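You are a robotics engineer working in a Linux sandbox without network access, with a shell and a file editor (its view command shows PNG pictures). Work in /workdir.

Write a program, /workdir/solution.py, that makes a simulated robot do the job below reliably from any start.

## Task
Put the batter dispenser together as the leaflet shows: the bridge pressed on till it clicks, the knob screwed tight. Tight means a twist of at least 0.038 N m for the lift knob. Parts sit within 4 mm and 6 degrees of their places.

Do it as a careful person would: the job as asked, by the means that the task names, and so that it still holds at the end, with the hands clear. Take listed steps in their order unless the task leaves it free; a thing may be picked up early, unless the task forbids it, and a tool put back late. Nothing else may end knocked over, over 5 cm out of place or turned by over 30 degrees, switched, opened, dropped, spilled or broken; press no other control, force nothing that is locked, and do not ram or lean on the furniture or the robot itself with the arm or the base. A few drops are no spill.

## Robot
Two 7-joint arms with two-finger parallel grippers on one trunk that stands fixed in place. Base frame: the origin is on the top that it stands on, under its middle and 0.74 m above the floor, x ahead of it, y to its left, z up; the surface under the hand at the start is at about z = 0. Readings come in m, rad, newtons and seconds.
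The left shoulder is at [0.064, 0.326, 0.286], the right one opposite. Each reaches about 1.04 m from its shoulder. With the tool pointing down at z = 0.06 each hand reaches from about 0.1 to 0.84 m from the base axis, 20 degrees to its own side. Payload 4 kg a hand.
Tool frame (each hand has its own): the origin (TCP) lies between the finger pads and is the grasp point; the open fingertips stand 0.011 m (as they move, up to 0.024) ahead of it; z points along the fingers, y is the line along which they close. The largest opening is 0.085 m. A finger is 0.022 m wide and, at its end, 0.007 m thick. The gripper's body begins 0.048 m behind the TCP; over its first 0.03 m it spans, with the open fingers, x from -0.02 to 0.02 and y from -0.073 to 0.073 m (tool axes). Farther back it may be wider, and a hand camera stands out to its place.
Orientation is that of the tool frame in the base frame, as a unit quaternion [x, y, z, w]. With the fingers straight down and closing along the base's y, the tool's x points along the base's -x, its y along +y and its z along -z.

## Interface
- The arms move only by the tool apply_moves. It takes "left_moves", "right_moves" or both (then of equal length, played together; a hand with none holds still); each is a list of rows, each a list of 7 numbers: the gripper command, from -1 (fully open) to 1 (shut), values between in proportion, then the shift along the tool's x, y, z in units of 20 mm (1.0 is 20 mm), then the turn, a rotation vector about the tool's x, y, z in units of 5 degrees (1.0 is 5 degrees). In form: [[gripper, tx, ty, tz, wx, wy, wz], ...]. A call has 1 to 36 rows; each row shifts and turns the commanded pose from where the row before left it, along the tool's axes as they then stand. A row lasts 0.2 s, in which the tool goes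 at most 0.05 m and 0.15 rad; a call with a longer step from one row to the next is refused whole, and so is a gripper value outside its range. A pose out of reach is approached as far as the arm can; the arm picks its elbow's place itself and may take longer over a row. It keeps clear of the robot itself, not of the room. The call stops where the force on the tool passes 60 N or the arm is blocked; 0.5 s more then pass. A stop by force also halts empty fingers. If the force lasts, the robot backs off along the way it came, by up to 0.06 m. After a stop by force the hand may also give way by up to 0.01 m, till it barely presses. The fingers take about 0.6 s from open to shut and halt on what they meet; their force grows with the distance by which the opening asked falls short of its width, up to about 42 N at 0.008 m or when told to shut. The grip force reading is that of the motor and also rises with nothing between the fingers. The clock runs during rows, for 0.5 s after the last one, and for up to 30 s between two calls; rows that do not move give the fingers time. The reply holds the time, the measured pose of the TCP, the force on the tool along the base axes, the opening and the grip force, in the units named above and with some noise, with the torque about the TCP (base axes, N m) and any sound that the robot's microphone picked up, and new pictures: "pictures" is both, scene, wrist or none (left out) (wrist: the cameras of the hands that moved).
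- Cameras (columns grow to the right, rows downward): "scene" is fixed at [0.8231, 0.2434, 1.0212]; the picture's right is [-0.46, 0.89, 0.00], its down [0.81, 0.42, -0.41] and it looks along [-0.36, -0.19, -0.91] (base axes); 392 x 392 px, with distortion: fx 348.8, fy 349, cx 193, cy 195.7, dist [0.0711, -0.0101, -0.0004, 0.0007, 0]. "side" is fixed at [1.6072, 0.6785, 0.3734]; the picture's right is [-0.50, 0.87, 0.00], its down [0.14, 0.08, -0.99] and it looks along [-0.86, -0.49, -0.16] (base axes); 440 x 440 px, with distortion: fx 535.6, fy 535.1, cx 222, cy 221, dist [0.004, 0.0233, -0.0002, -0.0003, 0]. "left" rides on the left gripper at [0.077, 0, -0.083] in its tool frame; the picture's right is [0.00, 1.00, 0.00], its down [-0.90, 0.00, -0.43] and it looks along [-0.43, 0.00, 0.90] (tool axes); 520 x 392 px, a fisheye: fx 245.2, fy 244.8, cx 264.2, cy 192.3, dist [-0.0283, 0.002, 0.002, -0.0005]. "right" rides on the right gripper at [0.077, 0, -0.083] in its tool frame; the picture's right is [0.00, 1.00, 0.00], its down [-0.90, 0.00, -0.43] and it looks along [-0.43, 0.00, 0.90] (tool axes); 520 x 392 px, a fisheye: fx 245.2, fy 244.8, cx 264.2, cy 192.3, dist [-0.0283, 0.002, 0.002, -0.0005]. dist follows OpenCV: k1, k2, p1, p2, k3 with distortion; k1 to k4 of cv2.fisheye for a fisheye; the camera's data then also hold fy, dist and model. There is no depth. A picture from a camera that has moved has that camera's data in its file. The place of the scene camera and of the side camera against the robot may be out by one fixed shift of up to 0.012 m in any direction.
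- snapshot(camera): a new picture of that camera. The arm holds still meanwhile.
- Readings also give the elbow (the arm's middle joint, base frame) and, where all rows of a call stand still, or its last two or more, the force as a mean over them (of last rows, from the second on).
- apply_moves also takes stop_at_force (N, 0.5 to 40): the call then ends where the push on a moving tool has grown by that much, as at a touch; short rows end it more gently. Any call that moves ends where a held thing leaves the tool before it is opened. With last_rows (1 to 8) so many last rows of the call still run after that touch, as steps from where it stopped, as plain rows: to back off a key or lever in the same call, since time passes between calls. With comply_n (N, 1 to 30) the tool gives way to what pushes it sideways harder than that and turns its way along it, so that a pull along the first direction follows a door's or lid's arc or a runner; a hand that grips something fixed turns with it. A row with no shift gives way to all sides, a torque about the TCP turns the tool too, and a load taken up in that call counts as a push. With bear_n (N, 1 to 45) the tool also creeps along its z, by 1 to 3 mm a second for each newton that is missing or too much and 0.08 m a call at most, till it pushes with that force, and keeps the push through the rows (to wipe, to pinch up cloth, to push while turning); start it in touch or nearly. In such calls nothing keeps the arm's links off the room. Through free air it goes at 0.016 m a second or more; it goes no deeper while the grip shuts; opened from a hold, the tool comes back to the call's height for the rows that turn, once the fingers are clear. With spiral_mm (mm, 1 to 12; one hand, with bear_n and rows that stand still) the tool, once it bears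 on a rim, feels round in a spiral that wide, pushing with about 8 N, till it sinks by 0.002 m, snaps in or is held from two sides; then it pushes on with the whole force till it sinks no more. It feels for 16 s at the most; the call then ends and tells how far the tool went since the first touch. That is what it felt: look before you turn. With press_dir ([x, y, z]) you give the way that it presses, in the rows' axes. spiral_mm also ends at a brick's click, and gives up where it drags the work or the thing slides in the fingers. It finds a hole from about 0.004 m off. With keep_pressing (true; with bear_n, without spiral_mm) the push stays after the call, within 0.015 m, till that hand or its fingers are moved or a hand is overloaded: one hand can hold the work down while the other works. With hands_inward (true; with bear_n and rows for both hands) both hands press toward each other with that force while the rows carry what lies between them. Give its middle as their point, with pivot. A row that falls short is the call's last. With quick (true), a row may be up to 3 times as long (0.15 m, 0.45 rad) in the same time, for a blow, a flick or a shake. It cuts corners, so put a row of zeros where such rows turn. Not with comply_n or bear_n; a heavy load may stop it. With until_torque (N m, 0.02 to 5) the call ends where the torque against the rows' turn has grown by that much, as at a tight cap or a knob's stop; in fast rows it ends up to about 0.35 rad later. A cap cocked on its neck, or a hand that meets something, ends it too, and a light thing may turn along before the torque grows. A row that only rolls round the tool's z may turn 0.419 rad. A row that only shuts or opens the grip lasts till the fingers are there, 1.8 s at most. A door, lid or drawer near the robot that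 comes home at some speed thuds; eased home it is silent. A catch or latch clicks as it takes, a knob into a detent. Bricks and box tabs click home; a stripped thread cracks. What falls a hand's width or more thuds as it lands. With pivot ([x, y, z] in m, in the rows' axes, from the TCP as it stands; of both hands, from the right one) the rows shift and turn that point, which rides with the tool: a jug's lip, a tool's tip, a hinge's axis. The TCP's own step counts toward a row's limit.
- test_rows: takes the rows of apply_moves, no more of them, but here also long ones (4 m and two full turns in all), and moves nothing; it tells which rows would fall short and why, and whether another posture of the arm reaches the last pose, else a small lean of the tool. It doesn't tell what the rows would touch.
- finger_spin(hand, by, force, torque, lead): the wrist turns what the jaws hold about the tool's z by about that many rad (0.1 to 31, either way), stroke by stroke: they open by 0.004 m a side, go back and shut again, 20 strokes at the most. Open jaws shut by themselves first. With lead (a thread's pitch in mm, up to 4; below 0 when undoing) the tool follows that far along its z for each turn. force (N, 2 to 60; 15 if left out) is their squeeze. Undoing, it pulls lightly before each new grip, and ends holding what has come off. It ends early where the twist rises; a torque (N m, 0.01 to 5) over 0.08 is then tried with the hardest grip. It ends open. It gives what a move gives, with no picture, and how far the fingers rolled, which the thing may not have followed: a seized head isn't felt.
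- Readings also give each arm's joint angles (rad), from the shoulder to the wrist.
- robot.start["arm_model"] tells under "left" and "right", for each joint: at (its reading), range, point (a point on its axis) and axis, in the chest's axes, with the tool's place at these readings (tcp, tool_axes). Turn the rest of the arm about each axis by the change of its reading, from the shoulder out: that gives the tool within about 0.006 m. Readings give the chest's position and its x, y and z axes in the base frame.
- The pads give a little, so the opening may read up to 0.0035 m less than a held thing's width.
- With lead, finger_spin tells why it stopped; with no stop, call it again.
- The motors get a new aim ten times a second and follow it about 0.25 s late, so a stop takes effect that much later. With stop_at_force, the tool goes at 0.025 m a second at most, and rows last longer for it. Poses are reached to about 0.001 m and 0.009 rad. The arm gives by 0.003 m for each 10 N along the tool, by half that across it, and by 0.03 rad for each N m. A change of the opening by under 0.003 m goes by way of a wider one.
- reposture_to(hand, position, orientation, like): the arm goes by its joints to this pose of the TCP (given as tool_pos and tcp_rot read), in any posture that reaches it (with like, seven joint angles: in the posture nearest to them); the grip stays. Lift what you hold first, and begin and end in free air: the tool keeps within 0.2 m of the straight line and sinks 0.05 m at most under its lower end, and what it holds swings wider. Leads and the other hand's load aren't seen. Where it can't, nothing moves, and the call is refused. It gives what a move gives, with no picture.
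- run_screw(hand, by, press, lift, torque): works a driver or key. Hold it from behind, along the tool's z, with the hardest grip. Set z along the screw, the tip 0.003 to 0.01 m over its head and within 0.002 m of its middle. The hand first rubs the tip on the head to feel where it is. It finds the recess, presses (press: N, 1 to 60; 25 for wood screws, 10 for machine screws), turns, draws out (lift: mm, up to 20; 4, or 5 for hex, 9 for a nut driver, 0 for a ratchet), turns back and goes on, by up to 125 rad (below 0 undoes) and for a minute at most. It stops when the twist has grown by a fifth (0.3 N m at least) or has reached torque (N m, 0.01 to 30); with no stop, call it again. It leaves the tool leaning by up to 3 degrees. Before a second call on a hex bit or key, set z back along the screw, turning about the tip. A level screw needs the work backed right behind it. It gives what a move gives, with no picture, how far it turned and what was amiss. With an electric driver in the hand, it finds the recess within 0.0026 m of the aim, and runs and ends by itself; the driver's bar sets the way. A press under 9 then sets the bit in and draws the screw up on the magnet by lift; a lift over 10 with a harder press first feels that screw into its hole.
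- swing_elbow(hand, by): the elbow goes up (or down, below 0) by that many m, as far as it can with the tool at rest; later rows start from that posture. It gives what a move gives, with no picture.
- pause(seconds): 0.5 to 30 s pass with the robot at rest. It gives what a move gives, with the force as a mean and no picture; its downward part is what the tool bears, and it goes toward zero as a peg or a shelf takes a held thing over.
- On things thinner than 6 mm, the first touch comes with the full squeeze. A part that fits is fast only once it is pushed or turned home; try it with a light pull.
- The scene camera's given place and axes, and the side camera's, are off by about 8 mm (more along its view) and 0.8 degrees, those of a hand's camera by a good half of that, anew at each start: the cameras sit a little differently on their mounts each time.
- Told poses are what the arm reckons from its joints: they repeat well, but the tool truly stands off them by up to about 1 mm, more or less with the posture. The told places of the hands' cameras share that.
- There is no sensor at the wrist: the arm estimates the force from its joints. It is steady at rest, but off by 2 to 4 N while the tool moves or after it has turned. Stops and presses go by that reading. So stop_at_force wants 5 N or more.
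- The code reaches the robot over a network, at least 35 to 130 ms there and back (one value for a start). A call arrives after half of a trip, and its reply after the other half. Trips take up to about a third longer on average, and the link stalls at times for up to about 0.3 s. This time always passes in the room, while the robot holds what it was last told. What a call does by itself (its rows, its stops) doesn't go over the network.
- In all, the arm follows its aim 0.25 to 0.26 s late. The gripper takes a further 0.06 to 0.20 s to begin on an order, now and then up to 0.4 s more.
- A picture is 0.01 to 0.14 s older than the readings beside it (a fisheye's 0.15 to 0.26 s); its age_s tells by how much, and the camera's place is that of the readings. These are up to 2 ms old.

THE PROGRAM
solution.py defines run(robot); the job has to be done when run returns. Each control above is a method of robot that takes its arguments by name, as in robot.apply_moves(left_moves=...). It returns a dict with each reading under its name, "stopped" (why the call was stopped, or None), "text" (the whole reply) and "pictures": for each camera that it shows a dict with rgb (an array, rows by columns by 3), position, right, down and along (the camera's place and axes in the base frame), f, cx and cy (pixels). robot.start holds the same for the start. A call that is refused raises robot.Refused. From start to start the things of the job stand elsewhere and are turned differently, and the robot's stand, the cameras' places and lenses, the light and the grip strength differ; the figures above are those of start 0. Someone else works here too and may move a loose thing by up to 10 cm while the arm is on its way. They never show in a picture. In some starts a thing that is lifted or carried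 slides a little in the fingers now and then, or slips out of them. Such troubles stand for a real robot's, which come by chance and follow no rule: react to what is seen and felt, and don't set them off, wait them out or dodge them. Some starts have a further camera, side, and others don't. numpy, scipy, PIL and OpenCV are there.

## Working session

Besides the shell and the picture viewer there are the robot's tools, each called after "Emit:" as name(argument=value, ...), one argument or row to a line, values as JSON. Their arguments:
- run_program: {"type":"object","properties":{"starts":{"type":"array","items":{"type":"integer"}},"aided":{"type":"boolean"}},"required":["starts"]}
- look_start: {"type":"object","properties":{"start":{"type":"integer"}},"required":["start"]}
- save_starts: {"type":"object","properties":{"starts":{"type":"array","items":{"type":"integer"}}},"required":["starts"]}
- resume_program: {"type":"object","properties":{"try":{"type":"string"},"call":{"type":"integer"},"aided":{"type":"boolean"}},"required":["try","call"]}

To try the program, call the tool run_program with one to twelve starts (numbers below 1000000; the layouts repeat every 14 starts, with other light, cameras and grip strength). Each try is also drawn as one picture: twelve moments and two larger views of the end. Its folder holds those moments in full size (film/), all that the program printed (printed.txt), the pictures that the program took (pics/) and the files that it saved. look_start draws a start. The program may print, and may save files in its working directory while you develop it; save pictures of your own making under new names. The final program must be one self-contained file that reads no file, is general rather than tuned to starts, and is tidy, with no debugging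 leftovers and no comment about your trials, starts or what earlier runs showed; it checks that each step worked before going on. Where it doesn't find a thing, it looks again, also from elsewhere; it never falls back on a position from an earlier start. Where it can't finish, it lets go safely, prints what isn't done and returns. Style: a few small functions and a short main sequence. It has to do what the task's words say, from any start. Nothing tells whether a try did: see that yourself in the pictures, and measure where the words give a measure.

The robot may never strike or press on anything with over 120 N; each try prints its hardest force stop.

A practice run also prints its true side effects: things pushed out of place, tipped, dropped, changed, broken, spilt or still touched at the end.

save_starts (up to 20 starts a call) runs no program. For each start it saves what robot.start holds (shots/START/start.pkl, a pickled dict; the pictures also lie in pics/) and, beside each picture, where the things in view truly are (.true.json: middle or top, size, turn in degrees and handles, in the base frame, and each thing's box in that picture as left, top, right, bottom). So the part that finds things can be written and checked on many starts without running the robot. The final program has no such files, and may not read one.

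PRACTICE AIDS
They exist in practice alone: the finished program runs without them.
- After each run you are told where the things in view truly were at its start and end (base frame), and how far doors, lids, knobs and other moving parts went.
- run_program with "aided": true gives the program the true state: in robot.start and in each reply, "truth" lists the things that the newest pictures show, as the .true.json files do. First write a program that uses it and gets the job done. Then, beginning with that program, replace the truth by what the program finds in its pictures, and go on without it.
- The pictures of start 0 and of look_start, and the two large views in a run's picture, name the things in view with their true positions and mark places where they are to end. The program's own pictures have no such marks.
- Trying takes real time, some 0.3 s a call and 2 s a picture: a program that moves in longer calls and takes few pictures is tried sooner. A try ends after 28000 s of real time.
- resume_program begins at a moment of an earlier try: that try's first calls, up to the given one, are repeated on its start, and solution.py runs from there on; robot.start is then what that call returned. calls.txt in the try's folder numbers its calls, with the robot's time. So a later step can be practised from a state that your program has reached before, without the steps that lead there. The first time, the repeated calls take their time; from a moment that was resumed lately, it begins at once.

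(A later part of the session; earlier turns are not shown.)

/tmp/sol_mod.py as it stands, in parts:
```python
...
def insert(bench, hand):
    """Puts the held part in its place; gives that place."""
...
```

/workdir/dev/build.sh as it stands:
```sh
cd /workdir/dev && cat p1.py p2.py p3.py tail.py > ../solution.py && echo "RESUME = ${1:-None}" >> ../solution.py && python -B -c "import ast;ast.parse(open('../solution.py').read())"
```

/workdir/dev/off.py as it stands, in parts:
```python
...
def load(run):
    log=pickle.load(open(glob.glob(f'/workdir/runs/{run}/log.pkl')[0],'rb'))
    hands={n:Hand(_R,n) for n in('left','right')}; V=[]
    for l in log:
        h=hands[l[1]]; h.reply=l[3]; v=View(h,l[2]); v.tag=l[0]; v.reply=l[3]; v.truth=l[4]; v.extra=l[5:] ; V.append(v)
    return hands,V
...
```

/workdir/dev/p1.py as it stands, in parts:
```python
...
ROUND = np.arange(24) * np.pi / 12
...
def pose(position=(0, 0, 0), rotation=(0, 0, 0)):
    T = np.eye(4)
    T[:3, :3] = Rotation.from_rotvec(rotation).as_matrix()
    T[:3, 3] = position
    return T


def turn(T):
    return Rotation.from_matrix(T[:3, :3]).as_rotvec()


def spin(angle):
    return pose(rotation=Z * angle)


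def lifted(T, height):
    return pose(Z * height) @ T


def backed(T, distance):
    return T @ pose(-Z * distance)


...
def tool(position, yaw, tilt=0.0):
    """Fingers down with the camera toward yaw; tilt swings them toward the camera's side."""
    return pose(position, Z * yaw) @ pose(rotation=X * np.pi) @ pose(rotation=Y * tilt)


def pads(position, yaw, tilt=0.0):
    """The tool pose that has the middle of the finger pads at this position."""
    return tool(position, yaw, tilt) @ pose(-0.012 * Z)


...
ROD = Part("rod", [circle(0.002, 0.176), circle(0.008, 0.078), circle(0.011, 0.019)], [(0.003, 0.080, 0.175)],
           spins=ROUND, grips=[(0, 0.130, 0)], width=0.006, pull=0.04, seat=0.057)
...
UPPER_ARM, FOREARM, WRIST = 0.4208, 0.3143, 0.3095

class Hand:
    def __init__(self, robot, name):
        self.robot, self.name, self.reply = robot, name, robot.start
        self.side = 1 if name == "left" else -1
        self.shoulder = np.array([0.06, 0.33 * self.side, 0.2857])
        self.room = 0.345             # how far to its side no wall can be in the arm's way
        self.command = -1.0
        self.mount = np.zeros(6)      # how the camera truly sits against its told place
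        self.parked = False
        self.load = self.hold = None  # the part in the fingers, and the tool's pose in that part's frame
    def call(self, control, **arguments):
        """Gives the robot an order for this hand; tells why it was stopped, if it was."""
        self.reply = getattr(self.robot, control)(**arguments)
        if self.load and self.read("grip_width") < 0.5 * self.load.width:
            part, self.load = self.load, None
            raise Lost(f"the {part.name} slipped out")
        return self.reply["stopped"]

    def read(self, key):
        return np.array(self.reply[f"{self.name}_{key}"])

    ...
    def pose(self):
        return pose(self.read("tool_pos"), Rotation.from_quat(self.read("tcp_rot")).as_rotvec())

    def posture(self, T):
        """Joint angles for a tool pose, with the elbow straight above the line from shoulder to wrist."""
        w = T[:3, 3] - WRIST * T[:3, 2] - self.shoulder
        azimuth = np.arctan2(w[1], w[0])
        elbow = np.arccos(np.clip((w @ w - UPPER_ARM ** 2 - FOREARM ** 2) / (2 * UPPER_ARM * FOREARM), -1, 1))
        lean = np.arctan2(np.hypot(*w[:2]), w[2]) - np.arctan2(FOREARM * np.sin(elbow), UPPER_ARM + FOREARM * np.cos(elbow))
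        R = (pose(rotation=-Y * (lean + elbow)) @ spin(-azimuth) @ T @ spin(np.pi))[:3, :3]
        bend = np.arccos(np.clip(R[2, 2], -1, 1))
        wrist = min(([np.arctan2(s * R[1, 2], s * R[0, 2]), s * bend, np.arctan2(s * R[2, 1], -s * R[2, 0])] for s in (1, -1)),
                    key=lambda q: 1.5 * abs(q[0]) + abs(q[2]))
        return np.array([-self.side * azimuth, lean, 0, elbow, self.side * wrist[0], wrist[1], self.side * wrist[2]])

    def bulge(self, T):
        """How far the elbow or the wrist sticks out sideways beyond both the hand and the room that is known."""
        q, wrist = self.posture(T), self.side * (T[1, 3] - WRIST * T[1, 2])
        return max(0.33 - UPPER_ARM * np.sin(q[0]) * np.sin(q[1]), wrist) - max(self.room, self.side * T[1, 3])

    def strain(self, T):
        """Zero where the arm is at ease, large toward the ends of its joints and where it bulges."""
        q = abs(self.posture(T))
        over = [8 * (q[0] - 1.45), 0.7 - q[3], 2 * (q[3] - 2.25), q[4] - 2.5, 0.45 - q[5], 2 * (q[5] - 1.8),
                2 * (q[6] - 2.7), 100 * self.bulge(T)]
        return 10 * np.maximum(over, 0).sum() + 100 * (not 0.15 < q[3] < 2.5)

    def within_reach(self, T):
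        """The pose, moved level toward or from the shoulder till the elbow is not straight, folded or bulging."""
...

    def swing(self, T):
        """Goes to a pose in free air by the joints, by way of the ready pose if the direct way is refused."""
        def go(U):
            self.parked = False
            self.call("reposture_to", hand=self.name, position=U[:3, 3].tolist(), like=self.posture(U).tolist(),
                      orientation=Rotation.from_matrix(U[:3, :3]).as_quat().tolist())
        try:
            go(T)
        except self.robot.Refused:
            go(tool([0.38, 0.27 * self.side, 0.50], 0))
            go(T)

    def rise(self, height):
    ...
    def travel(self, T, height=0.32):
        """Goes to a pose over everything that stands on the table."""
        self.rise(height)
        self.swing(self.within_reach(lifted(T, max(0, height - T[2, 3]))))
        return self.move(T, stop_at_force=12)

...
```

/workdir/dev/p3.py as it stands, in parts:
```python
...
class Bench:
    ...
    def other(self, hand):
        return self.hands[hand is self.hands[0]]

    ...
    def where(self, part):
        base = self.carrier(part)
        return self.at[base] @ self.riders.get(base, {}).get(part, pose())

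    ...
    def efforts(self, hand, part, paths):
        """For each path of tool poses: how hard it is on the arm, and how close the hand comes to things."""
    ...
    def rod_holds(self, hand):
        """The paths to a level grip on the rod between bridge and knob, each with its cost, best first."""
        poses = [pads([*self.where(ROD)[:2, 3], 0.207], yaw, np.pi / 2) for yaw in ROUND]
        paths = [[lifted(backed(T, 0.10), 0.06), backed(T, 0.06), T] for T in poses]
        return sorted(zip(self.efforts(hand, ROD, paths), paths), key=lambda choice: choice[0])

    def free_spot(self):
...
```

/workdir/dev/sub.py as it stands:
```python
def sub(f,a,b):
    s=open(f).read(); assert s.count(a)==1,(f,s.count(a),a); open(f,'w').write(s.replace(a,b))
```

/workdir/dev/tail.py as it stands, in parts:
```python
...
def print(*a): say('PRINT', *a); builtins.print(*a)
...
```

```bash
cd /workdir/dev; cat tail.py; cat sub.py; cat off.py; cat t4.py; cat t5.py; cat t8.py
```

```text
# ======== development only ========
import pickle, time, collections
CLOCK = collections.Counter(last=time.time())
np.set_printoptions(precision=4, suppress=True, linewidth=170)
LOG = []; TRUE = {}; TAG = ['']
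NAMES = dict(stand='stand', cup='cup', bracket='hoop', hopper='hopper', rod='rod', spring='spring', bridge='bridge', knob='knob', block='block', leaflet='leaflet', pot='pot')
def _truth(r):
    for t in r.get('truth') or []:
        n = NAMES.get(t['name'].split()[-1])
        if n: TRUE[n] = t
def true_pose(n):
    t = TRUE[n]
    return pose([*t['centre'][:2], t['foot_top_z'][0]], Z * np.radians(t['yaw'])) @ pose(Y * dict(stand=-.015, hoop=-.0175).get(n, 0))
import builtins
_out = open('dev.txt', 'w')
def say(*a): builtins.print(*a, file=_out, flush=True)
class Spy:
    def __init__(s, robot): s._r = robot; s.start = robot.start; s.Refused = robot.Refused; _truth(robot.start); s.last = None; s.n = 0
    def __getattr__(s, k):
        f = getattr(s._r, k)
        def call(**kw):
            t0 = time.time(); CLOCK['cpu'] += t0 - CLOCK['last']
            try: r = f(**kw)
            except s._r.Refused as e:
                say('   REFUSED', k, TAG[0], str(e)[:150]); raise
            s.n += 1; _truth(r); CLOCK['last'] = time.time(); kind = k + ' ' + ' '.join(a for a in kw if a in ('stop_at_force', 'bear_n')); CLOCK[kind] += time.time() - t0; CLOCK[kind + ' n'] += 1
            if k == 'snapshot' and kw['camera'] != 'scene':
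                LOG.append((TAG[0], kw['camera'], r['pictures'][kw['camera']], {a: b for a, b in s.last.items() if a not in ('pictures', 'text')}, dict(TRUE)))
            elif k != 'snapshot':
                s.last = r
                extra = [l for l in r['text'].split('\n') if not l.startswith(('left_', 'right_', 'chest', 't:', 'left joints', 'right joints', 'stops so far'))]
                if extra: say('   #%d %.0fs' % (s.n, r['t']), k, TAG[0], ' | '.join(extra)[:230])
            return r
        return call
def _err(T, part):
    n = part.name
    if n not in TRUE: return '?'
    U = true_pose(n); a = np.degrees(heading(T) - heading(U)); m = 360 / len(part.spins)
    h = (TRUE[n]['foot_top_z'][1] - TRUE[n]['foot_top_z'][0]) / 2 * (part not in (STAND, HOOP, BLOCK))
    d = 1000 * (carry(T, Z * h) - carry(U, Z * h))
    return 'err(%.1f %.1f %.1f%s) tilt %.1f/%s' % (*d, ' %.1fd' % ((a + m / 2) % m - m / 2) if m > 100 else '', np.degrees(np.arccos(min(1, T[2, 2]))), TRUE[n].get('tilt'))
def note(tag, part, *a):
    TAG[0] = tag + ' ' + part.name
    if tag == 'plan':
        c = min(a[0], key=lambda c: c[0]); say('\nplan', part.name, c[1].name, 'cost %.1f tilt %.0f' % (c[0], np.degrees(np.arccos(-.99999 * c[2][2, 2]))))
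    elif isinstance(a[0], Hand):
        h = a[0]; t = TRUE.get(part.name, {})
        say('%s %s #%d %.0fs' % (tag, part.name, SPY[0].n, h.reply['t']), h.name[0], h.read('tool_pos'), 'F', h.read('force'), 'w', h.read('grip_width'), h.read('grasp_force'), 'true', t.get('centre'), t.get('foot_top_z'), t.get('yaw'), t.get('tilt'), *(('off', (1000 * (h.pose - a[1])[:3, 3]).round(1)) if len(a) > 1 else ()))
    else:
        say('%s %s #%d v%d' % (tag, part.name, SPY[0].n, len(LOG) - 1), '%.2f' % a[1], _err(a[0], part), *(('d', (1000 * (a[2][:3, 3] - Z * .012)).round(1), np.degrees(turn(a[2])).round(1)) if len(a) > 2 else ()))
        NOTES.append((tag, part.name, len(LOG) - 1, a))
NOTES = []; SPY = []
PARTS = {p.name: p for p in (STAND, BLOCK, CUP, HOOP, HOPPER, ROD, SPRING, BRIDGE, KNOB)}
STATES = {}; _mount = mount
def print(*a): say('PRINT', *a); builtins.print(*a)
def mount(bench, part):
    STATES[part.name] = dict(call=SPY[0].n, at={p.name: T for p, T in bench.at.items()}, riders={b.name: {p.name: T for p, T in r.items()} for b, r in bench.riders.items()},
        table=bench.table, clutter=np.array(bench.clutter.data), hands=[(h.mount.copy(), h.parked, h.command, h.room) for h in bench.hands])
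    say('== %s from call %d' % (part.name, SPY[0].n))
    return _mount(bench, part)
def resume(robot, run_, name):
    st = pickle.load(open('/workdir/runs/%s/states.pkl' % run_, 'rb'))[name]; robot.n = st['call']
    bench = Bench(robot); bench.at = {PARTS[n]: T for n, T in st['at'].items()}; bench.table = st['table']; bench.clutter = cKDTree(st['clutter'])
    bench.riders = {PARTS[b]: {PARTS[n]: T for n, T in r.items()} for b, r in st['riders'].items()}
    for h, s in zip(bench.hands, st['hands']): h.mount, h.parked, h.command, h.room = s
    order = [CUP, HOOP, HOPPER, ROD, SPRING, BRIDGE, KNOB]
    for part in order[order.index(PARTS[name]):]: mount(bench, part)
    for hand in bench.hands: hand.park()
_run = run
def run(robot):
    SPY.append(Spy(robot))
    try: resume(SPY[0], *RESUME) if RESUME else _run(SPY[0])
    finally:
        say('END #%d %.0fs cpu %.0f' % (SPY[0].n, SPY[0].last['t'], CLOCK['cpu']))
        for n, o in (('log', LOG), ('notes', NOTES), ('states', STATES)): pickle.dump(o, open(n + '.pkl', 'wb'))
def sub(f,a,b):
    s=open(f).read(); assert s.count(a)==1,(f,s.count(a),a); open(f,'w').write(s.replace(a,b))
"""offline helpers"""
import sys,pickle,glob,time,os
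import numpy as np
src=''.join(open('/workdir/dev/'+f).read() for f in ('p1.py','p2.py','p3.py') if os.path.exists('/workdir/dev/'+f))
open('/tmp/sol_mod.py','w').write(src); sys.path.insert(0,'/tmp'); sys.dont_write_bytecode=True
from sol_mod import *
np.set_printoptions(precision=4,suppress=True,linewidth=170)
class _R: start={}
def load(run):
    log=pickle.load(open(glob.glob(f'/workdir/runs/{run}/log.pkl')[0],'rb'))
    hands={n:Hand(_R,n) for n in('left','right')}; V=[]
    for l in log:
        h=hands[l[1]]; h.reply=l[3]; v=View(h,l[2]); v.tag=l[0]; v.reply=l[3]; v.truth=l[4]; v.extra=l[5:] ; V.append(v)
    return hands,V
def tp(v,n):
    t=v.truth[n]
    return pose([*t['centre'][:2],t['foot_top_z'][0]],Z*np.radians(t['yaw']))@pose(Y*dict(stand=-.015,hoop=-.0175).get(n,0))
def err(T,U,part=None):
    a=np.degrees(heading(T)-heading(U)); m=360/(len(part.spins) if part else 1)
    return '(%.1f %.1f %.1f %s)'%(*(1000*(T-U)[:3,3]),'%.1fd'%((a+m/2)%m-m/2) if m>100 else '')
def overlay(v,layers,T,scale=3,pad=25,mask=None,size=None):
    px,n,_=trace(v,layers,T,np.r_[1e-3,np.zeros(11)],v.clear if mask is None else mask)
    im=(255*(v.lens['rgb']/255)**.75).astype(np.uint8)
    if not len(px): px=np.array([[260,200.]])
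    lo=np.maximum(px.min(0)-pad,0).astype(int); hi=(px.max(0)+pad).astype(int)
    if size:
        c=(lo+hi)//2; r=max(hi-lo)//2; lo=c-r; hi=c+r; scale=size/(2*r)
    M=np.array([[scale,0,(.5-lo[0])*scale-.5],[0,scale,(.5-lo[1])*scale-.5]])
    im=cv2.warpAffine(im,M,(size,size) if size else tuple(int(k) for k in (hi-lo)*scale),flags=cv2.INTER_CUBIC)
    for u in px@M[:,:2].T+M[:,2]: cv2.circle(im,(int(u[0]*16),int(u[1]*16)),18,(0,255,0),-1,cv2.LINE_AA,4)
    return im
def show(ims,c=4,f='/tmp/m1.png'):
    h=max(i.shape[0] for i in ims); w=max(i.shape[1] for i in ims)
    ims=[np.pad(i,((0,h-i.shape[0]),(0,w-i.shape[1]),(0,0))) for i in ims]
    while len(ims)%c: ims.append(ims[0]*0)
    cv2.imwrite(f,np.vstack([np.hstack(ims[i:i+c]) for i in range(0,len(ims),c)])[...,::-1])
I4=np.eye(4)
import sol_mod
sol_mod.note=lambda *a:None
from off import *
import t5
mounts=pickle.load(open('/tmp/mounts.pkl','rb'))
import json
def truth(s):
    T={}
    for f in glob.glob(f'/workdir/shots/{s}/pics/*.true.json'):
        for t in json.load(open(f))['things']: T[{'bracket':'hoop'}.get(t['name'].split()[-1],t['name'].split()[-1])]=t
    return T
for s in [int(a) for a in sys.argv[1:]] or (0,1,2,3,5,7,9,10,11,12):
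    t0=time.time(); hands,V=load(f'014_start{s}'); sv=V[:14]
    for h in hands.values(): h.mount=mounts[s,h.name]
    b=Bench(type('R',(),dict(start={}))); b.table=bare_colour(sv[:6])
    for p in (STAND,BLOCK,CUP,HOOP,HOPPER,BRIDGE): b.at[p]=tp(sv[-1],p.name)
    b.take_stock(sv,()); out=f'{s:2d} room %.2f %.2f'%(b.hands[0].room,b.hands[1].room)
    for p in (CUP,HOOP,HOPPER,ROD,SPRING,BRIDGE,KNOB):
        c,h,H,T=b.plan(p); G=b.seat(h,p,H)
        out+=' | %s %s t%.0f %.0f/%.0f'%(p.name,h.name[0],np.degrees(np.arccos(-.99999*H[2,2])),c-G[0],G[0])
        b.forget(p); b.riders[STAND][p]=lifted(I4,p.seat)
    for g in b.hands:
        c,(_,_,T)=b.rod_holds(g)[0]; out+=' | help %s %.0f %.0f'%(g.name[0],c,np.degrees(np.arctan2(*T[1::-1,2])))
    print(out,flush=True)
from off import *
def calib(run):
    hands,V=load(run)
    for h,vs in ((hands['left'],V[8:12]),(hands['right'],V[12:16])):
        S,q=fit(vs,[(STAND,I4)],tp(vs[0],'stand'),leeway(STAND,.004)+[.004,.004]+[.008]*4); print(h.name,q,err(S,tp(vs[0],'stand')),(h.mount*1000).round(1))
    for v in V[16:]:
        keep=v.hand.reply; v.hand.reply=v.reply; w=View(v.hand,v.lens); v.clear=v.free=w.clear; v.hand.reply=keep
    return hands,V
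if __name__=='__main__':
    hands,V=calib('015_start2')
    ims=[]
    for i in (28,29,30,31):
        v=V[i]; print(v.truth['hopper'])
        ims.append(overlay(v,[(HOPPER,I4)],tp(v,'hopper')@pose([0,0,0]),size=780,pad=10))
    show(ims,2)
from off import *
import t5
def notes(run): return pickle.load(open(f'/workdir/runs/{run}/notes.pkl','rb'))
def crop(v,P,r=60,size=480):
    u=v.project(np.array([P]))[0]; s=size/(2*r)
    M=np.array([[s,0,(.5-u[0]+r)*s-.5],[0,s,(.5-u[1]+r)*s-.5]])
    return cv2.warpAffine((255*(v.lens['rgb']/255)**.75).astype(np.uint8),M,(size,size),flags=cv2.INTER_CUBIC)
if __name__=='__main__':
    hands,V=t5.calib('016_start4'); N=notes('016_start4'); ims=[]
    for tag,name,i,a in N:
        if tag=='in hand' and name in('knob','spring','rod','bridge'):
            P=dict(knob=KNOB,spring=SPRING,rod=ROD,bridge=BRIDGE)[name]
            ims+=[crop(V[i],carry(V[i].tool,Z*.015),70),overlay(V[i],[(P,I4)],a[0],size=480,pad=25)]
        if tag=='refine' and name=='rod' and i>40:
            ims+=[overlay(V[j],[(TIP,I4)],a[0],size=480,pad=25) for j in(i-1,i)]
    show(ims,4)
```

```bash
cd /workdir/dev; cat > /tmp/e1.py <<'EOF'
import sys; sys.path.insert(0,'/workdir/dev'); sys.dont_write_bytecode=True
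from sub import sub
s=open('p1.py').read()
a=s.index('    def posture(self, T):'); b=s.index('    def strain(self, T):')
s=s[:a]+'''    def posture(self, T):
        """Joint angles for a tool pose, with the elbow as high as the room at its side allows."""
        w = T[:3, 3] - WRIST * T[:3, 2] - self.shoulder
        bend = np.arccos(np.clip((w @ w - UPPER_ARM ** 2 - FOREARM ** 2) / (2 * UPPER_ARM * FOREARM), -1, 1))
        along = spin(np.arctan2(w[1], w[0])) @ pitch(np.arctan2(np.hypot(*w[:2]), w[2]))
        rise = pitch(-np.arctan2(FOREARM * np.sin(bend), UPPER_ARM + FOREARM * np.cos(bend)))
        for swivel in np.arange(0, 0.85, 0.05):
            upper = along @ spin(self.side * swivel) @ rise
            if self.side * (self.shoulder[1] + UPPER_ARM * upper[1, 2]) < self.room:
                break
        q = [*joint_triple(upper, 0.5), bend, *joint_triple(inv(upper @ pitch(bend)) @ T @ spin(np.pi), 1.5)]
        return q * np.array([-self.side, 1, self.side, 1, self.side, 1, self.side])

    def limbs(self, T):
        """Points along the arm, from the shoulder to the back of the hand."""
        q = self.posture(T)
        elbow = self.shoulder + UPPER_ARM * (spin(-self.side * q[0]) @ pitch(q[1]))[:3, 2]
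        joints = np.array([self.shoulder, elbow, T[:3, 3] - WRIST * T[:3, 2], T[:3, 3] - 0.15 * T[:3, 2]])
        return np.linspace(joints[:-1], joints[1:], 8).reshape(-1, 3)

    def bulge(self, T):
        """How far the arm sticks out sideways beyond both the hand and the room that is known."""
        return (self.side * self.limbs(T)[:, 1]).max() - max(self.room, self.side * T[1, 3])

'''+s[b:]
open('p1.py','w').write(s)
sub('p1.py','''def spin(angle):
    return pose(rotation=Z * angle)
''','''def spin(angle):
    c, s = np.cos(angle), np.sin(angle)
    return np.array([[c, -s, 0, 0], [s, c, 0, 0], [0, 0, 1, 0], [0, 0, 0, 1]])


def pitch(angle):
    c, s = np.cos(angle), np.sin(angle)
    return np.array([[c, 0, s, 0], [0, 1, 0, 0], [-s, 0, c, 0], [0, 0, 0, 1]])
''')
sub('p1.py',"pose(rotation=X * np.pi) @ pose(rotation=Y * tilt)","np.diag([1, -1, -1, 1]) @ pitch(tilt)")
sub('p1.py','''class Hand:
''','''def joint_triple(T, weight):
    """The turns about z, y and z that give T: of the two sets, the one with the smaller (weighted) rolls."""
    bend = np.arccos(np.clip(T[2, 2], -1, 1))
    return min(([np.arctan2(s * T[1, 2], s * T[0, 2]), s * bend, np.arctan2(s * T[2, 1], -s * T[2, 0])] for s in (1, -1)),
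               key=lambda q: weight * abs(q[0]) + abs(q[2]))


class Hand:
''')
EOF
python /tmp/e1.py; cat kin.py; cat > /tmp/k1.py <<'EOF'
import sys; sys.path.insert(0,'/workdir/dev'); sys.dont_write_bytecode=True
from off import *
st=pickle.load(open('/workdir/shots/0/start.pkl','rb'))
def fk(side,q):
    m=st['arm_model'][side]; T=np.eye(4); T[:3,:3]=np.array(m['tool_axes']).T; T[:3,3]=m['tcp']
    for j,a in list(zip(m['joints'],q))[::-1]:
        p=np.array(j['point']); T=pose(p)@pose(rotation=np.array(j['axis'])*(a-j['at']))@pose(-p)@T
    return pose(st['chest position'])@T
print(st['arm_model']['left'].keys())
class R: start=st
for n in ('left','right'):
    h=Hand(R,n)
    for P in ([.3,.38*h.side,.2],[.4,.1,.2],[.22,.36*h.side,.3],[.5,.4*h.side,.1]):
        T=tool(P,.5,.2); q=h.posture(T); U=fk(n,q); print(n,q.round(2),(1000*(U-T)[:3,3]).round(1),np.degrees(norm(turn(inv(T)@U))).round(1),h.bulge(T).round(3),h.limbs(T)[1].round(3))
EOF
python /tmp/k1.py
```

```text
import pickle, numpy as np
from scipy.spatial.transform import Rotation as Rot
np.set_printoptions(precision=4,suppress=True)
def fk(m,q):
    R=np.eye(3); t=np.zeros(3); pts=[];ax=[]
    for p,a,q0,qi in zip(m['point'],m['axis'],m['at'],q):
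        p=np.array(p);a=np.array(a)
        pts.append(R@p+t); ax.append(R@a)
        Ri=Rot.from_rotvec(a*(qi-q0)).as_matrix()
        t=t+R@(p-Ri@p); R=R@Ri
    return np.array(pts),np.array(ax),R@np.array(m['tcp'])+t,R@np.array(m['tool_axes']).T
if __name__=='__main__':
  for s in (0,9):
    st=pickle.load(open(f'shots/{s}/start.pkl','rb'))
    for h in ('left','right'):
        pts,ax,p,R=fk(st['arm_model'][h],np.zeros(7))
        print(s,h); print(np.c_[pts,ax]); print(p); print(R)
dict_keys(['at', 'range', 'point', 'axis', 'slides', 'tcp', 'tool_axes'])Traceback (most recent call last):
  File "/tmp/k1.py", line 14, in <module>
    T=tool(P,.5,.2); q=h.posture(T); U=fk(n,q); print(n,q.round(2),(1000*(U-T)[:3,3]).round(1),np.degrees(norm(turn(inv(T)@U))).round(1),h.bulge(T).round(3),h.limbs(T)[1].round(3))
                                       ~~^^^^^
  File "/tmp/k1.py", line 6, in fk
    for j,a in list(zip(m['joints'],q))[::-1]:
                        ~^^^^^^^^^^
KeyError: 'joints'
```

```bash
cd /workdir/dev; cat > /tmp/k1.py <<'EOF'
import sys; sys.path.insert(0,'/workdir/dev'); sys.dont_write_bytecode=True
from off import *
import kin
st=pickle.load(open('/workdir/shots/0/start.pkl','rb'))
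def fk(side,q):
    pts,ax,p,R=kin.fk(st['arm_model'][side],q); T=np.eye(4); T[:3,:3]=R; T[:3,3]=p
    return pose(st['chest position'])@T,pts[3]+st['chest position']
class R: start=st
for n in ('left','right'):
    h=Hand(R,n)
    for P in ([.3,.38*h.side,.2],[.4,.1,.2],[.22,.36*h.side,.3],[.5,.4*h.side,.1]):
        T=tool(P,.5,.2); q=h.posture(T); U,e=fk(n,q); print(n,q.round(2),(1000*(U-T)[:3,3]).round(1),np.degrees(norm(turn(inv(T)@U))).round(1),h.bulge(T).round(3),h.limbs(T)[1].round(3),e)
EOF
python /tmp/k1.py
```

```text
left [-0.11 -0.13 -0.    2.39  0.12  0.7  -0.47] [ 0.3 -1.6 -0. ] 0.0 -0.014 [0.005 0.324 0.703] [0.004  0.3289 0.7028]
left [ 0.74  0.31  0.    1.88  0.24  0.9  -1.38] [-0.8 -1.3 -0.1] 0.0 -0.015 [0.157 0.242 0.686] [0.1601 0.2462 0.6858]
left [-0.   -0.51 -0.    2.24  0.1   1.24 -0.52] [ 0.2 -1.6  0. ] 0.0 -0.014 [-0.144  0.329  0.654] [-0.1442  0.334   0.6536]
left [-0.03  0.5   0.1   2.01  0.06  0.45 -0.44] [ 1.3 -1.5 -0.7] 0.0 -0.014 [0.261 0.336 0.655] [0.2616 0.3414 0.6549]
right [-0.4  -0.09  0.    2.36 -0.23  0.76  1.06] [0.6 0.8 0. ] 0.0 0.029 [ 0.024 -0.315  0.705] [ 0.022  -0.32    0.7047]
right [ 0.95  0.53 -0.    1.52  0.11  0.91 -0.51] [-0.9  0.5 -0.1] 0.0 -0.015 [ 0.184 -0.156  0.648] [ 0.1884 -0.1598  0.6484]
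right [-0.51 -0.46  0.    2.22 -0.18  1.28  1.05] [0.7 0.7 0.1] 0.0 0.029 [-0.103 -0.238  0.663] [-0.1058 -0.2435  0.6627]
right [-0.04  0.53  0.29  1.97 -0.54  0.58  1.22] [ 3.4  0.1 -1.9] 0.0 0.029 [ 0.272 -0.339  0.649] [ 0.2733 -0.3455  0.6481]
```

```bash
cd /workdir/dev; cat > /tmp/e2.py <<'EOF'
import sys; sys.path.insert(0,'/workdir/dev'); sys.dont_write_bytecode=True
from sub import sub
sub('p1.py','''    def swing(self, T):
        """Goes to a pose in free air by the joints, by way of the ready pose if the direct way is refused."""
        def go(U):
            self.parked = False
            self.call("reposture_to", hand=self.name, position=U[:3, 3].tolist(), like=self.posture(U).tolist(),
                      orientation=Rotation.from_matrix(U[:3, :3]).as_quat().tolist())
        try:
            go(T)
        except self.robot.Refused:
            go(tool([0.38, 0.27 * self.side, 0.50], 0))
            go(T)
''','''    def swing(self, T, onward=None):
        """Goes by the joints to a pose in free air, in a posture that suits the onward pose; detours if refused."""
        def go(U, suited):
            self.parked = False
            self.call("reposture_to", hand=self.name, position=U[:3, 3].tolist(), like=self.posture(suited).tolist(),
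                      orientation=Rotation.from_matrix(U[:3, :3]).as_quat().tolist())
        onward, ready = T if onward is None else onward, tool([0.38, 0.27 * self.side, 0.50], 0)
        try:
            go(T, onward)
        except self.robot.Refused:
            go(ready, ready)
            go(T, onward)
''')
sub('p1.py','''        self.swing(self.within_reach(lifted(T, max(0, height - T[2, 3]))))
''','''        self.swing(self.within_reach(lifted(T, max(0, height - T[2, 3]))), T)
''')
sub('p3.py','''        poses = [pads([*self.where(ROD)[:2, 3], 0.207], yaw, np.pi / 2) for yaw in ROUND]
        paths = [[lifted(backed(T, 0.10), 0.06), backed(T, 0.06), T] for T in poses]
        return sorted(zip(self.efforts(hand, ROD, paths), paths), key=lambda choice: choice[0])
''','''        x, y = self.where(ROD)[:2, 3]
        poses = [pads([x, y, 0.207], yaw, np.pi / 2) for yaw in ROUND]
        paths = [[lifted(backed(T, 0.10), 0.06), backed(T, 0.06), T] for T in poses]
        other_arm = cKDTree(self.other(hand).limbs(tool([x, y, 0.25], 0)))
        gaps = np.array([other_arm.query(np.concatenate([hand.limbs(T) for T in path]))[0].min() for path in paths])
        costs = self.efforts(hand, ROD, paths) + 2000 * np.maximum(0.16 - gaps, 0)
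        return sorted(zip(costs, paths), key=lambda choice: choice[0])
''')
EOF
python /tmp/e2.py; time python t4.py
```

```text
 0 room 0.34 0.35 | cup l t0 0/0 | hoop l t0 0/0 | hopper l t45 6/6 | rod l t0 -0/0 | spring l t0 -0/0 | bridge r t0 -0/0 | knob l t0 14/0 | help l 25 30 | help r 34 15
 1 room 0.66 0.43 | cup r t0 0/0 | hoop r t0 0/0 | hopper l t0 1/0 | rod l t0 0/0 | spring l t0 0/0 | bridge r t0 38/0 | knob l t0 3/0 | help l 22 -120 | help r 23 120
 2 room 0.34 0.35 | cup r t0 0/0 | hoop l t0 0/0 | hopper r t30 3/3 | rod l t0 -0/0 | spring l t0 -0/1 | bridge r t0 0/0 | knob l t0 14/0 | help l 52 -150 | help r 26 150
 3 room 0.34 0.35 | cup r t15 1/1 | hoop r t0 -0/0 | hopper l t30 3/3 | rod r t0 0/0 | spring l t0 0/0 | bridge l t0 0/0 | knob l t0 1/3 | help l 21 0 | help r 21 -15
 5 room 0.65 0.44 | cup l t15 1/1 | hoop r t0 1/0 | hopper l t0 0/0 | rod l t0 0/0 | spring l t0 0/0 | bridge r t0 0/0 | knob l t0 5/0 | help l 23 -120 | help r 25 120
 7 room 0.65 0.43 | cup r t0 0/0 | hoop r t0 0/0 | hopper l t0 1/0 | rod l t0 0/0 | spring l t0 0/0 | bridge l t0 0/0 | knob l t0 1/0 | help l 24 -120 | help r 21 135
 9 room 0.55 0.54 | cup l t0 0/2 | hoop r t15 1/1 | hopper l t0 0/0 | rod l t15 3/1 | spring l t15 1/1 | bridge l t0 0/0 | knob l t0 1222/0 | help l 22 -135 | help r 28 120
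10 room 0.34 0.35 | cup l t15 1/1 | hoop l t0 0/0 | hopper l t45 7/6 | rod l t0 -0/0 | spring l t0 -0/0 | bridge r t0 0/0 | knob l t0 7/0 | help l 21 -105 | help r 27 -30
11 room 0.34 0.35 | cup r t0 0/0 | hoop l t0 0/0 | hopper r t45 6/6 | rod l t0 0/0 | spring l t0 0/0 | bridge l t0 0/0 | knob l t0 4/0 | help l 22 30 | help r 24 15
12 room 0.34 0.35 | cup r t0 0/0 | hoop l t15 1/1 | hopper r t0 1/0 | rod r t0 -0/0 | spring r t0 -0/0 | bridge r t0 0/0 | knob l t0 2/0 | help l 144 60 | help r 22 120
real	0m35.182s
user	0m34.156s
sys	0m0.203s
```

```bash
sh /workdir/dev/build.sh
```

```text
(no output)
```

Emit:
run_program(
  starts=[2],
  aided=true,
)

```text
start 2: the program ran to its end; ended at 900 s after 352 calls; force stops 0; side effects: none; picture: runs/017_start2/film.png
truly, at the start (base frame, m): dispenser stand middle [0.213, 0.133, 0.089], turned -159.0 degrees; drip cup middle [0.396, 0.11, 0.015], turned -114.0 degrees; hoop bracket middle [0.44, -0.066, 0.017], turned -65.0 degrees; batter hopper middle [0.829, -0.074, 0.069], turned -153.0 degrees; valve rod middle [0.174, -0.097, 0.096], turned -170.0 degrees; valve spring middle [0.133, -0.105, 0.045], turned -170.0 degrees; guide bridge middle [0.551, 0.132, 0.014], turned 51.0 degrees; lift knob middle [0.091, -0.112, 0.04], turned -170.0 degrees; leaflet middle [0.597, -0.281, 0.133], turned -177.0 degrees; parts block middle [0.133, -0.105, 0.023], turned -170.0 degrees; draining pot middle [0.829, -0.074, 0.052], turned -153.0 degrees
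truly, at the end (base frame, m): dispenser stand middle [0.213, 0.133, 0.089], turned -159.0 degrees; drip cup middle [0.209, 0.147, 0.027], turned 41.0 degrees; hoop bracket middle [0.214, 0.131, 0.156], turned -159.0 degrees; batter hopper middle [0.207, 0.146, 0.113], turned -71.0 degrees; valve rod middle [0.206, 0.146, 0.145], turned -167.0 degrees; valve spring middle [0.206, 0.148, 0.153], turned -166.0 degrees; guide bridge middle [0.206, 0.147, 0.177], turned 21.0 degrees; lift knob middle [0.206, 0.148, 0.239], turned 65.0 degrees
```

```bash
cd /workdir/runs/017_start2; cut -c1-260 dev.txt
```

```text
calibrate stand #39 v11 0.92 err(0.3 -0.4 0.0 -0.5d) tilt 0.0/0
calibrate stand #53 v15 0.95 err(1.8 -1.0 0.0 -0.4d) tilt 0.0/0
stock block #55 v15 0.89 err(-1.2 -0.3 0.0 0.3d) tilt 0.0/0
stock cup #55 v15 0.88 err(0.5 -1.6 0.0) tilt 0.0/0
stock hoop #55 v15 0.80 err(0.1 -1.2 0.0 -0.2d) tilt 0.0/0
stock hopper #55 v15 0.81 err(1.9 -2.1 -3.3) tilt 0.0/0
stock bridge #55 v15 0.90 err(0.7 -1.3 -0.0 -0.5d) tilt 0.0/0
== cup from call 55

plan cup right cost 1.5 tilt 0

plan cup right cost 1.5 tilt 0
locate cup #61 v16 0.95 err(0.9 -2.1 0.0) tilt 0.0/0
locate cup #64 v17 0.89 err(0.9 -2.0 0.0) tilt 0.0/0
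gripped cup #69 196s r [0.3969 0.1083 0.0318] F [ 1.3 -1.3 -1.3] w 0.0504 38.6 true [0.396, 0.109, 0.015] [0.0, 0.03] -114.0 0
in hand cup #80 v19 0.87 err(1.4 -1.3 0.1) tilt 0.3/0 d [-1.6 -0.3 -0.2] [ 0.2  0.4 -0. ]
locate stand #80 v19 0.94 err(1.7 -1.1 0.0 -0.6d) tilt 0.0/0
   #83 232s apply_moves locate stand stopped in row 25 (right hand): the force on the tool changed by as much as was asked; the commanded pose now lies on the row's line, as far along as the tool got
down cup #83 232s r [0.2084 0.1474 0.044 ] F [ 0.8 -1.  -0.5] w 0.0504 39.0 true [0.209, 0.147, 0.027] [0.012, 0.043] 41.0 1 off [0.5 0.6 0.2]
refine cup #93 v21 0.89 err(1.1 -0.7 -0.2) tilt 0.5/0
== hoop from call 93

plan hoop right cost 0.0 tilt 0

plan hoop right cost 0.0 tilt 0
locate hoop #100 v22 0.92 err(1.3 -1.1 0.0 0.3d) tilt 0.0/0
locate hoop #103 v23 0.90 err(1.3 -1.5 0.0 0.2d) tilt 0.0/0
gripped hoop #108 275s r [ 0.4977 -0.0402  0.0348] F [-0.4  0.4 -1.5] w 0.028 38.9 true [0.441, -0.066, 0.017] [0.0, 0.034] -65.0 0
in hand hoop #119 v25 0.86 err(0.4 -0.7 -0.2 -0.1d) tilt 0.3/0 d [-1.4 -0.3 -0.2] [ 0.   0.1 -0.2]
locate stand #119 v25 0.91 err(2.2 -0.7 0.0 -0.9d) tilt 0.0/0
   #122 311s apply_moves locate stand stopped in row 24 (right hand): the force on the tool changed by as much as was asked; the commanded pose now lies on the row's line, as far along as the tool got
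down hoop #122 311s r [0.2362 0.0716 0.1748] F [0.5 0.3 0.6] w 0.028 39.0 true [0.215, 0.131, 0.157] [0.14, 0.175] -160.0 0 off [0.4 0.7 0. ]
refine hoop #132 v27 0.90 err(1.4 -1.4 0.7 -0.7d) tilt 0.8/1
== hopper from call 132

plan hopper right cost 5.4 tilt 30

plan hopper right cost 5.4 tilt 30
locate hopper #139 v28 0.90 err(1.5 -1.0 -0.6) tilt 0.0/0
locate hopper #142 v29 0.86 err(1.7 -1.3 0.3) tilt 0.0/0
gripped hopper #147 349s r [ 0.8006 -0.0351  0.1379] F [-1.   0.4 -1.6] w 0.0052 36.9 true [0.831, -0.072, 0.07] [0.009, 0.131] -151.0 1
in hand hopper #158 v31 0.95 err(1.7 -0.6 2.1) tilt 0.8/1 d [ 1.1 -0.9  0.2] [-0.8 -0.4 -0.6]
locate stand #158 v31 0.89 err(2.5 -0.8 0.0 -1.1d) tilt 0.0/0
refine hoop #158 v31 0.90 err(1.7 -1.4 0.8 -0.9d) tilt 0.8/1
   #161 380s apply_moves refine hoop stopped in row 25 (right hand): the force on the tool changed by as much as was asked; the commanded pose now lies on the row's line, as far along as the tool got
down hopper #161 380s r [0.1657 0.124  0.1822] F [-0.3 -0.1 -2.4] w 0.0052 36.6 true [0.208, 0.147, 0.114] [0.053, 0.176] -71.0 1 off [-0.1  1.4  1.4]
refine hopper #171 v33 0.93 err(1.3 -0.9 1.3) tilt 0.9/1
== rod from call 171

plan rod right cost 0.8 tilt 0

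plan rod right cost 0.8 tilt 0
locate block #178 v34 0.89 err(0.5 -0.3 0.0 0.3d) tilt 0.0/0
locate block #181 v35 0.93 err(0.4 -0.6 0.0 0.3d) tilt 0.0/0
gripped rod #186 411s r [ 0.1743 -0.0985  0.1619] F [-0.4 -0.5 -0.6] w 0.006 37.6 true [0.174, -0.098, 0.096] [0.008, 0.184] -170.0 0
in hand rod #197 v37 0.96 err(1.4 -0.4 0.1) tilt 0.2/0 d [-1.1 -0.5 -0.1] [ 0.1 -0.2 -0. ]
locate stand #197 v37 0.92 err(2.6 -0.8 0.0 -0.9d) tilt 0.0/0
refine hopper #197 v37 0.94 err(1.6 -0.9 1.2) tilt 1.0/1
   #200 441s apply_moves refine hopper stopped in row 24 (right hand): the force on the tool changed by as much as was asked; the commanded pose now lies on the row's line, as far along as the tool got
down rod #200 441s r [0.2084 0.1456 0.2109] F [0.8 1.2 0.5] w 0.006 37.1 true [0.208, 0.146, 0.145] [0.057, 0.233] -160.0 0 off [-0.6 -0.1  0. ]
refine rod #209 v39 0.80 err(0.4 -0.5 1.5) tilt 1.1/1
== spring from call 209

plan spring left cost 2.1 tilt 0

plan spring left cost 2.1 tilt 0
locate block #216 v40 0.89 err(-0.8 -0.1 0.0 0.0d) tilt 0.0/0
locate block #219 v41 0.92 err(-1.1 -0.2 0.0 0.0d) tilt 0.0/0
gripped spring #224 484s l [ 0.1319 -0.1052  0.0721] F [-1.1  0.1  0.3] w 0.0128 39.6 true [0.133, -0.105, 0.045] [0.026, 0.063] -170.0 0
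in hand spring #235 v43 0.91 err(0.2 -0.5 0.1) tilt 0.6/0 d [-0.7 -0.4  0.1] [ 0.2 -0.4  0. ]
locate stand #235 v43 0.77 err(1.4 -0.3 0.0 -1.0d) tilt 0.0/0
refine rod #235 v43 0.69 err(-0.7 0.0 1.7) tilt 1.0/1
down spring #239 510s l [0.2062 0.1483 0.2509] F [-0.3 -1.6  1.4] w 0.0128 38.8 true [0.207, 0.148, 0.223] [0.205, 0.242] -160.0 0 off [ 0.7  0.1 -3.2]
down spring #241 516s l [0.2077 0.1468 0.1918] F [ 1.1 -2.1  1.3] w 0.0128 38.6 true [0.208, 0.147, 0.164] [0.146, 0.183] -160.0 1 off [-0.6  0.  -2.3]
refine spring #251 v45 0.75 err(0.6 -2.0 -0.9) tilt 0.5/1
== bridge from call 251

plan bridge left cost 0.1 tilt 0

plan bridge left cost 0.1 tilt 0
locate bridge #258 v46 0.80 err(-0.5 -1.1 -0.0 -0.4d) tilt 0.0/0
locate bridge #261 v47 0.83 err(-0.4 -1.3 -0.0 -1.0d) tilt 0.0/0
gripped bridge #266 555s l [0.5505 0.1306 0.0419] F [0.1 0.7 0.3] w 0.022 39.2 true [0.551, 0.131, 0.014] [0.0, 0.027] 51.0 0
in hand bridge #277 v49 0.80 err(0.1 -0.0 1.4 -1.0d) tilt 0.5/1 d [-0.   0.1 -0.2] [ 0.1  0.1 -0. ]
locate stand #277 v49 0.79 err(1.4 -0.8 0.0 -1.2d) tilt 0.0/0
refine hopper #277 v49 0.77 err(-0.1 -0.8 1.5) tilt 1.2/1
refine rod #277 v49 0.78 err(-0.3 -0.7 2.0) tilt 0.7/1
down bridge #280 578s l [0.2068 0.1472 0.2462] F [1.8 1.1 0. ] w 0.022 39.2 true [0.207, 0.148, 0.218] [0.204, 0.232] 20.0 1 off [-0.3  0.  -3.1]
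   #281 583s apply_moves down bridge stopped in row 19 (left hand): the force on the tool changed by as much as was asked; the commanded pose now lies on the row's line, as far along as the tool got
stuck bridge #281 583s l [0.2072 0.1468 0.2138] F [ 0.3 -1.   0.7] w 0.022 38.6 true [0.207, 0.148, 0.186] [0.171, 0.2] 21.0 1 off [-0.  -0.3  8.5]
   #282 585s apply_moves stuck bridge the left tool went since the first touch: [0.0001, 0.0009, -0.0009] | heard: snap | stopped in row 8 (left hand): it sank and bears again, or is held from two sides; the commanded pose is now the measured one
felt bridge #282 585s l [0.2071 0.1475 0.2053] F [-1.4  1.2  1.8] w 0.022 39.1 true [0.207, 0.148, 0.177] [0.164, 0.191] 20.0 1 off [-0.1  0.4  0. ]
refine bridge #291 v51 0.87 err(-0.2 -0.9 1.3 0.3d) tilt 0.2/1
== knob from call 291

plan knob left cost 14.4 tilt 0

plan knob left cost 14.4 tilt 0
locate block #297 v52 0.90 err(-0.8 -0.2 0.0 0.1d) tilt 0.0/0
locate block #300 v53 0.95 err(-0.5 -0.3 0.0 0.1d) tilt 0.0/0
gripped knob #305 620s l [ 0.0915 -0.1122  0.0597] F [ 0.1  0.3 -0.4] w 0.03 39.1 true [0.092, -0.113, 0.04] [0.026, 0.054] -170.0 0
in hand knob #316 v55 0.82 err(-0.1 -1.5 -0.7) tilt 0.1/0 d [-1.  -0.1 -0.1] [ 0.  -0.1 -0. ]
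locate stand #316 v55 0.82 err(1.1 -0.0 0.0 -1.0d) tilt 0.0/0
refine rod #316 v55 0.90 err(0.1 -0.2 2.1) tilt 1.2/1
   #320 648s apply_moves refine rod stopped in row 8 (left hand): the force on the tool changed by as much as was asked; the commanded pose now lies on the row's line, as far along as the tool got
on tip knob #320 648s l [0.2062 0.1494 0.2645] F [ 0.  -0.4  0.1] w 0.03 38.8 true [0.206, 0.15, 0.245] [0.231, 0.259] 71.0 1
helper rod #325 v56 0.41 err(-1.6 -3.5 2.2) tilt 1.2/1
gripped rod #330 673s r [0.2163 0.1411 0.2076] F [ 4.   7.6 -1. ] w 0.006 36.4 true [0.206, 0.146, 0.145] [0.057, 0.233] -160.0 1
rolled knob #331 681s l [0.2059 0.1472 0.2633] F [-4.6 -4.3  3.7] w 0.03 38.5 true [0.206, 0.147, 0.244] [0.229, 0.258] 145.0 1
   #332 682s apply_moves rolled knob stopped in row 2 (left hand): the force on the tool changed by as much as was asked; the commanded pose now lies on the row's line, as far along as the tool got
pulled knob #332 682s l [0.2055 0.1473 0.2635] F [-0.3 -2.8  0.5] w 0.03 39.0 true [0.205, 0.147, 0.244] [0.23, 0.258] 145.0 1
   #334 742s finger_spin pulled knob fingers rolled: 12.915 | strokes: 5
spun knob #334 742s l [0.2058 0.1464 0.2616] F [-0.4  0.2  0.1] w 0.044 0.2 true [0.206, 0.147, 0.242] [0.228, 0.256] 125.0 1
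   #335 815s finger_spin spun knob fingers rolled: 15.708 | strokes: 6
spun knob #335 815s l [0.2067 0.1459 0.2586] F [-1.1 -0.2  1. ] w 0.044 0.0 true [0.206, 0.147, 0.24] [0.226, 0.254] -55.0 0
   #336 852s finger_spin spun knob fingers rolled: 3.84 | strokes: 4 | stopped: the twist at the wrist rose to the torque asked for
spun knob #336 852s l [0.2055 0.1465 0.259 ] F [ 4.1 -0.1  1.9] w 0.0444 0.1 true [0.206, 0.147, 0.239] [0.225, 0.253] 70.0 1
   #337 863s finger_spin spun knob fingers rolled: 0.035 | strokes: 2 | stopped: the twist at the wrist rose to the torque asked for
spun knob #337 863s l [0.2055 0.1464 0.2591] F [3.6 0.2 4.3] w 0.0444 0.1 true [0.206, 0.147, 0.239] [0.225, 0.253] 65.0 1
refine knob #351 v58 0.75 err(-0.2 -0.2 1.0) tilt 0.6/1
END #352 900s cpu 23
```

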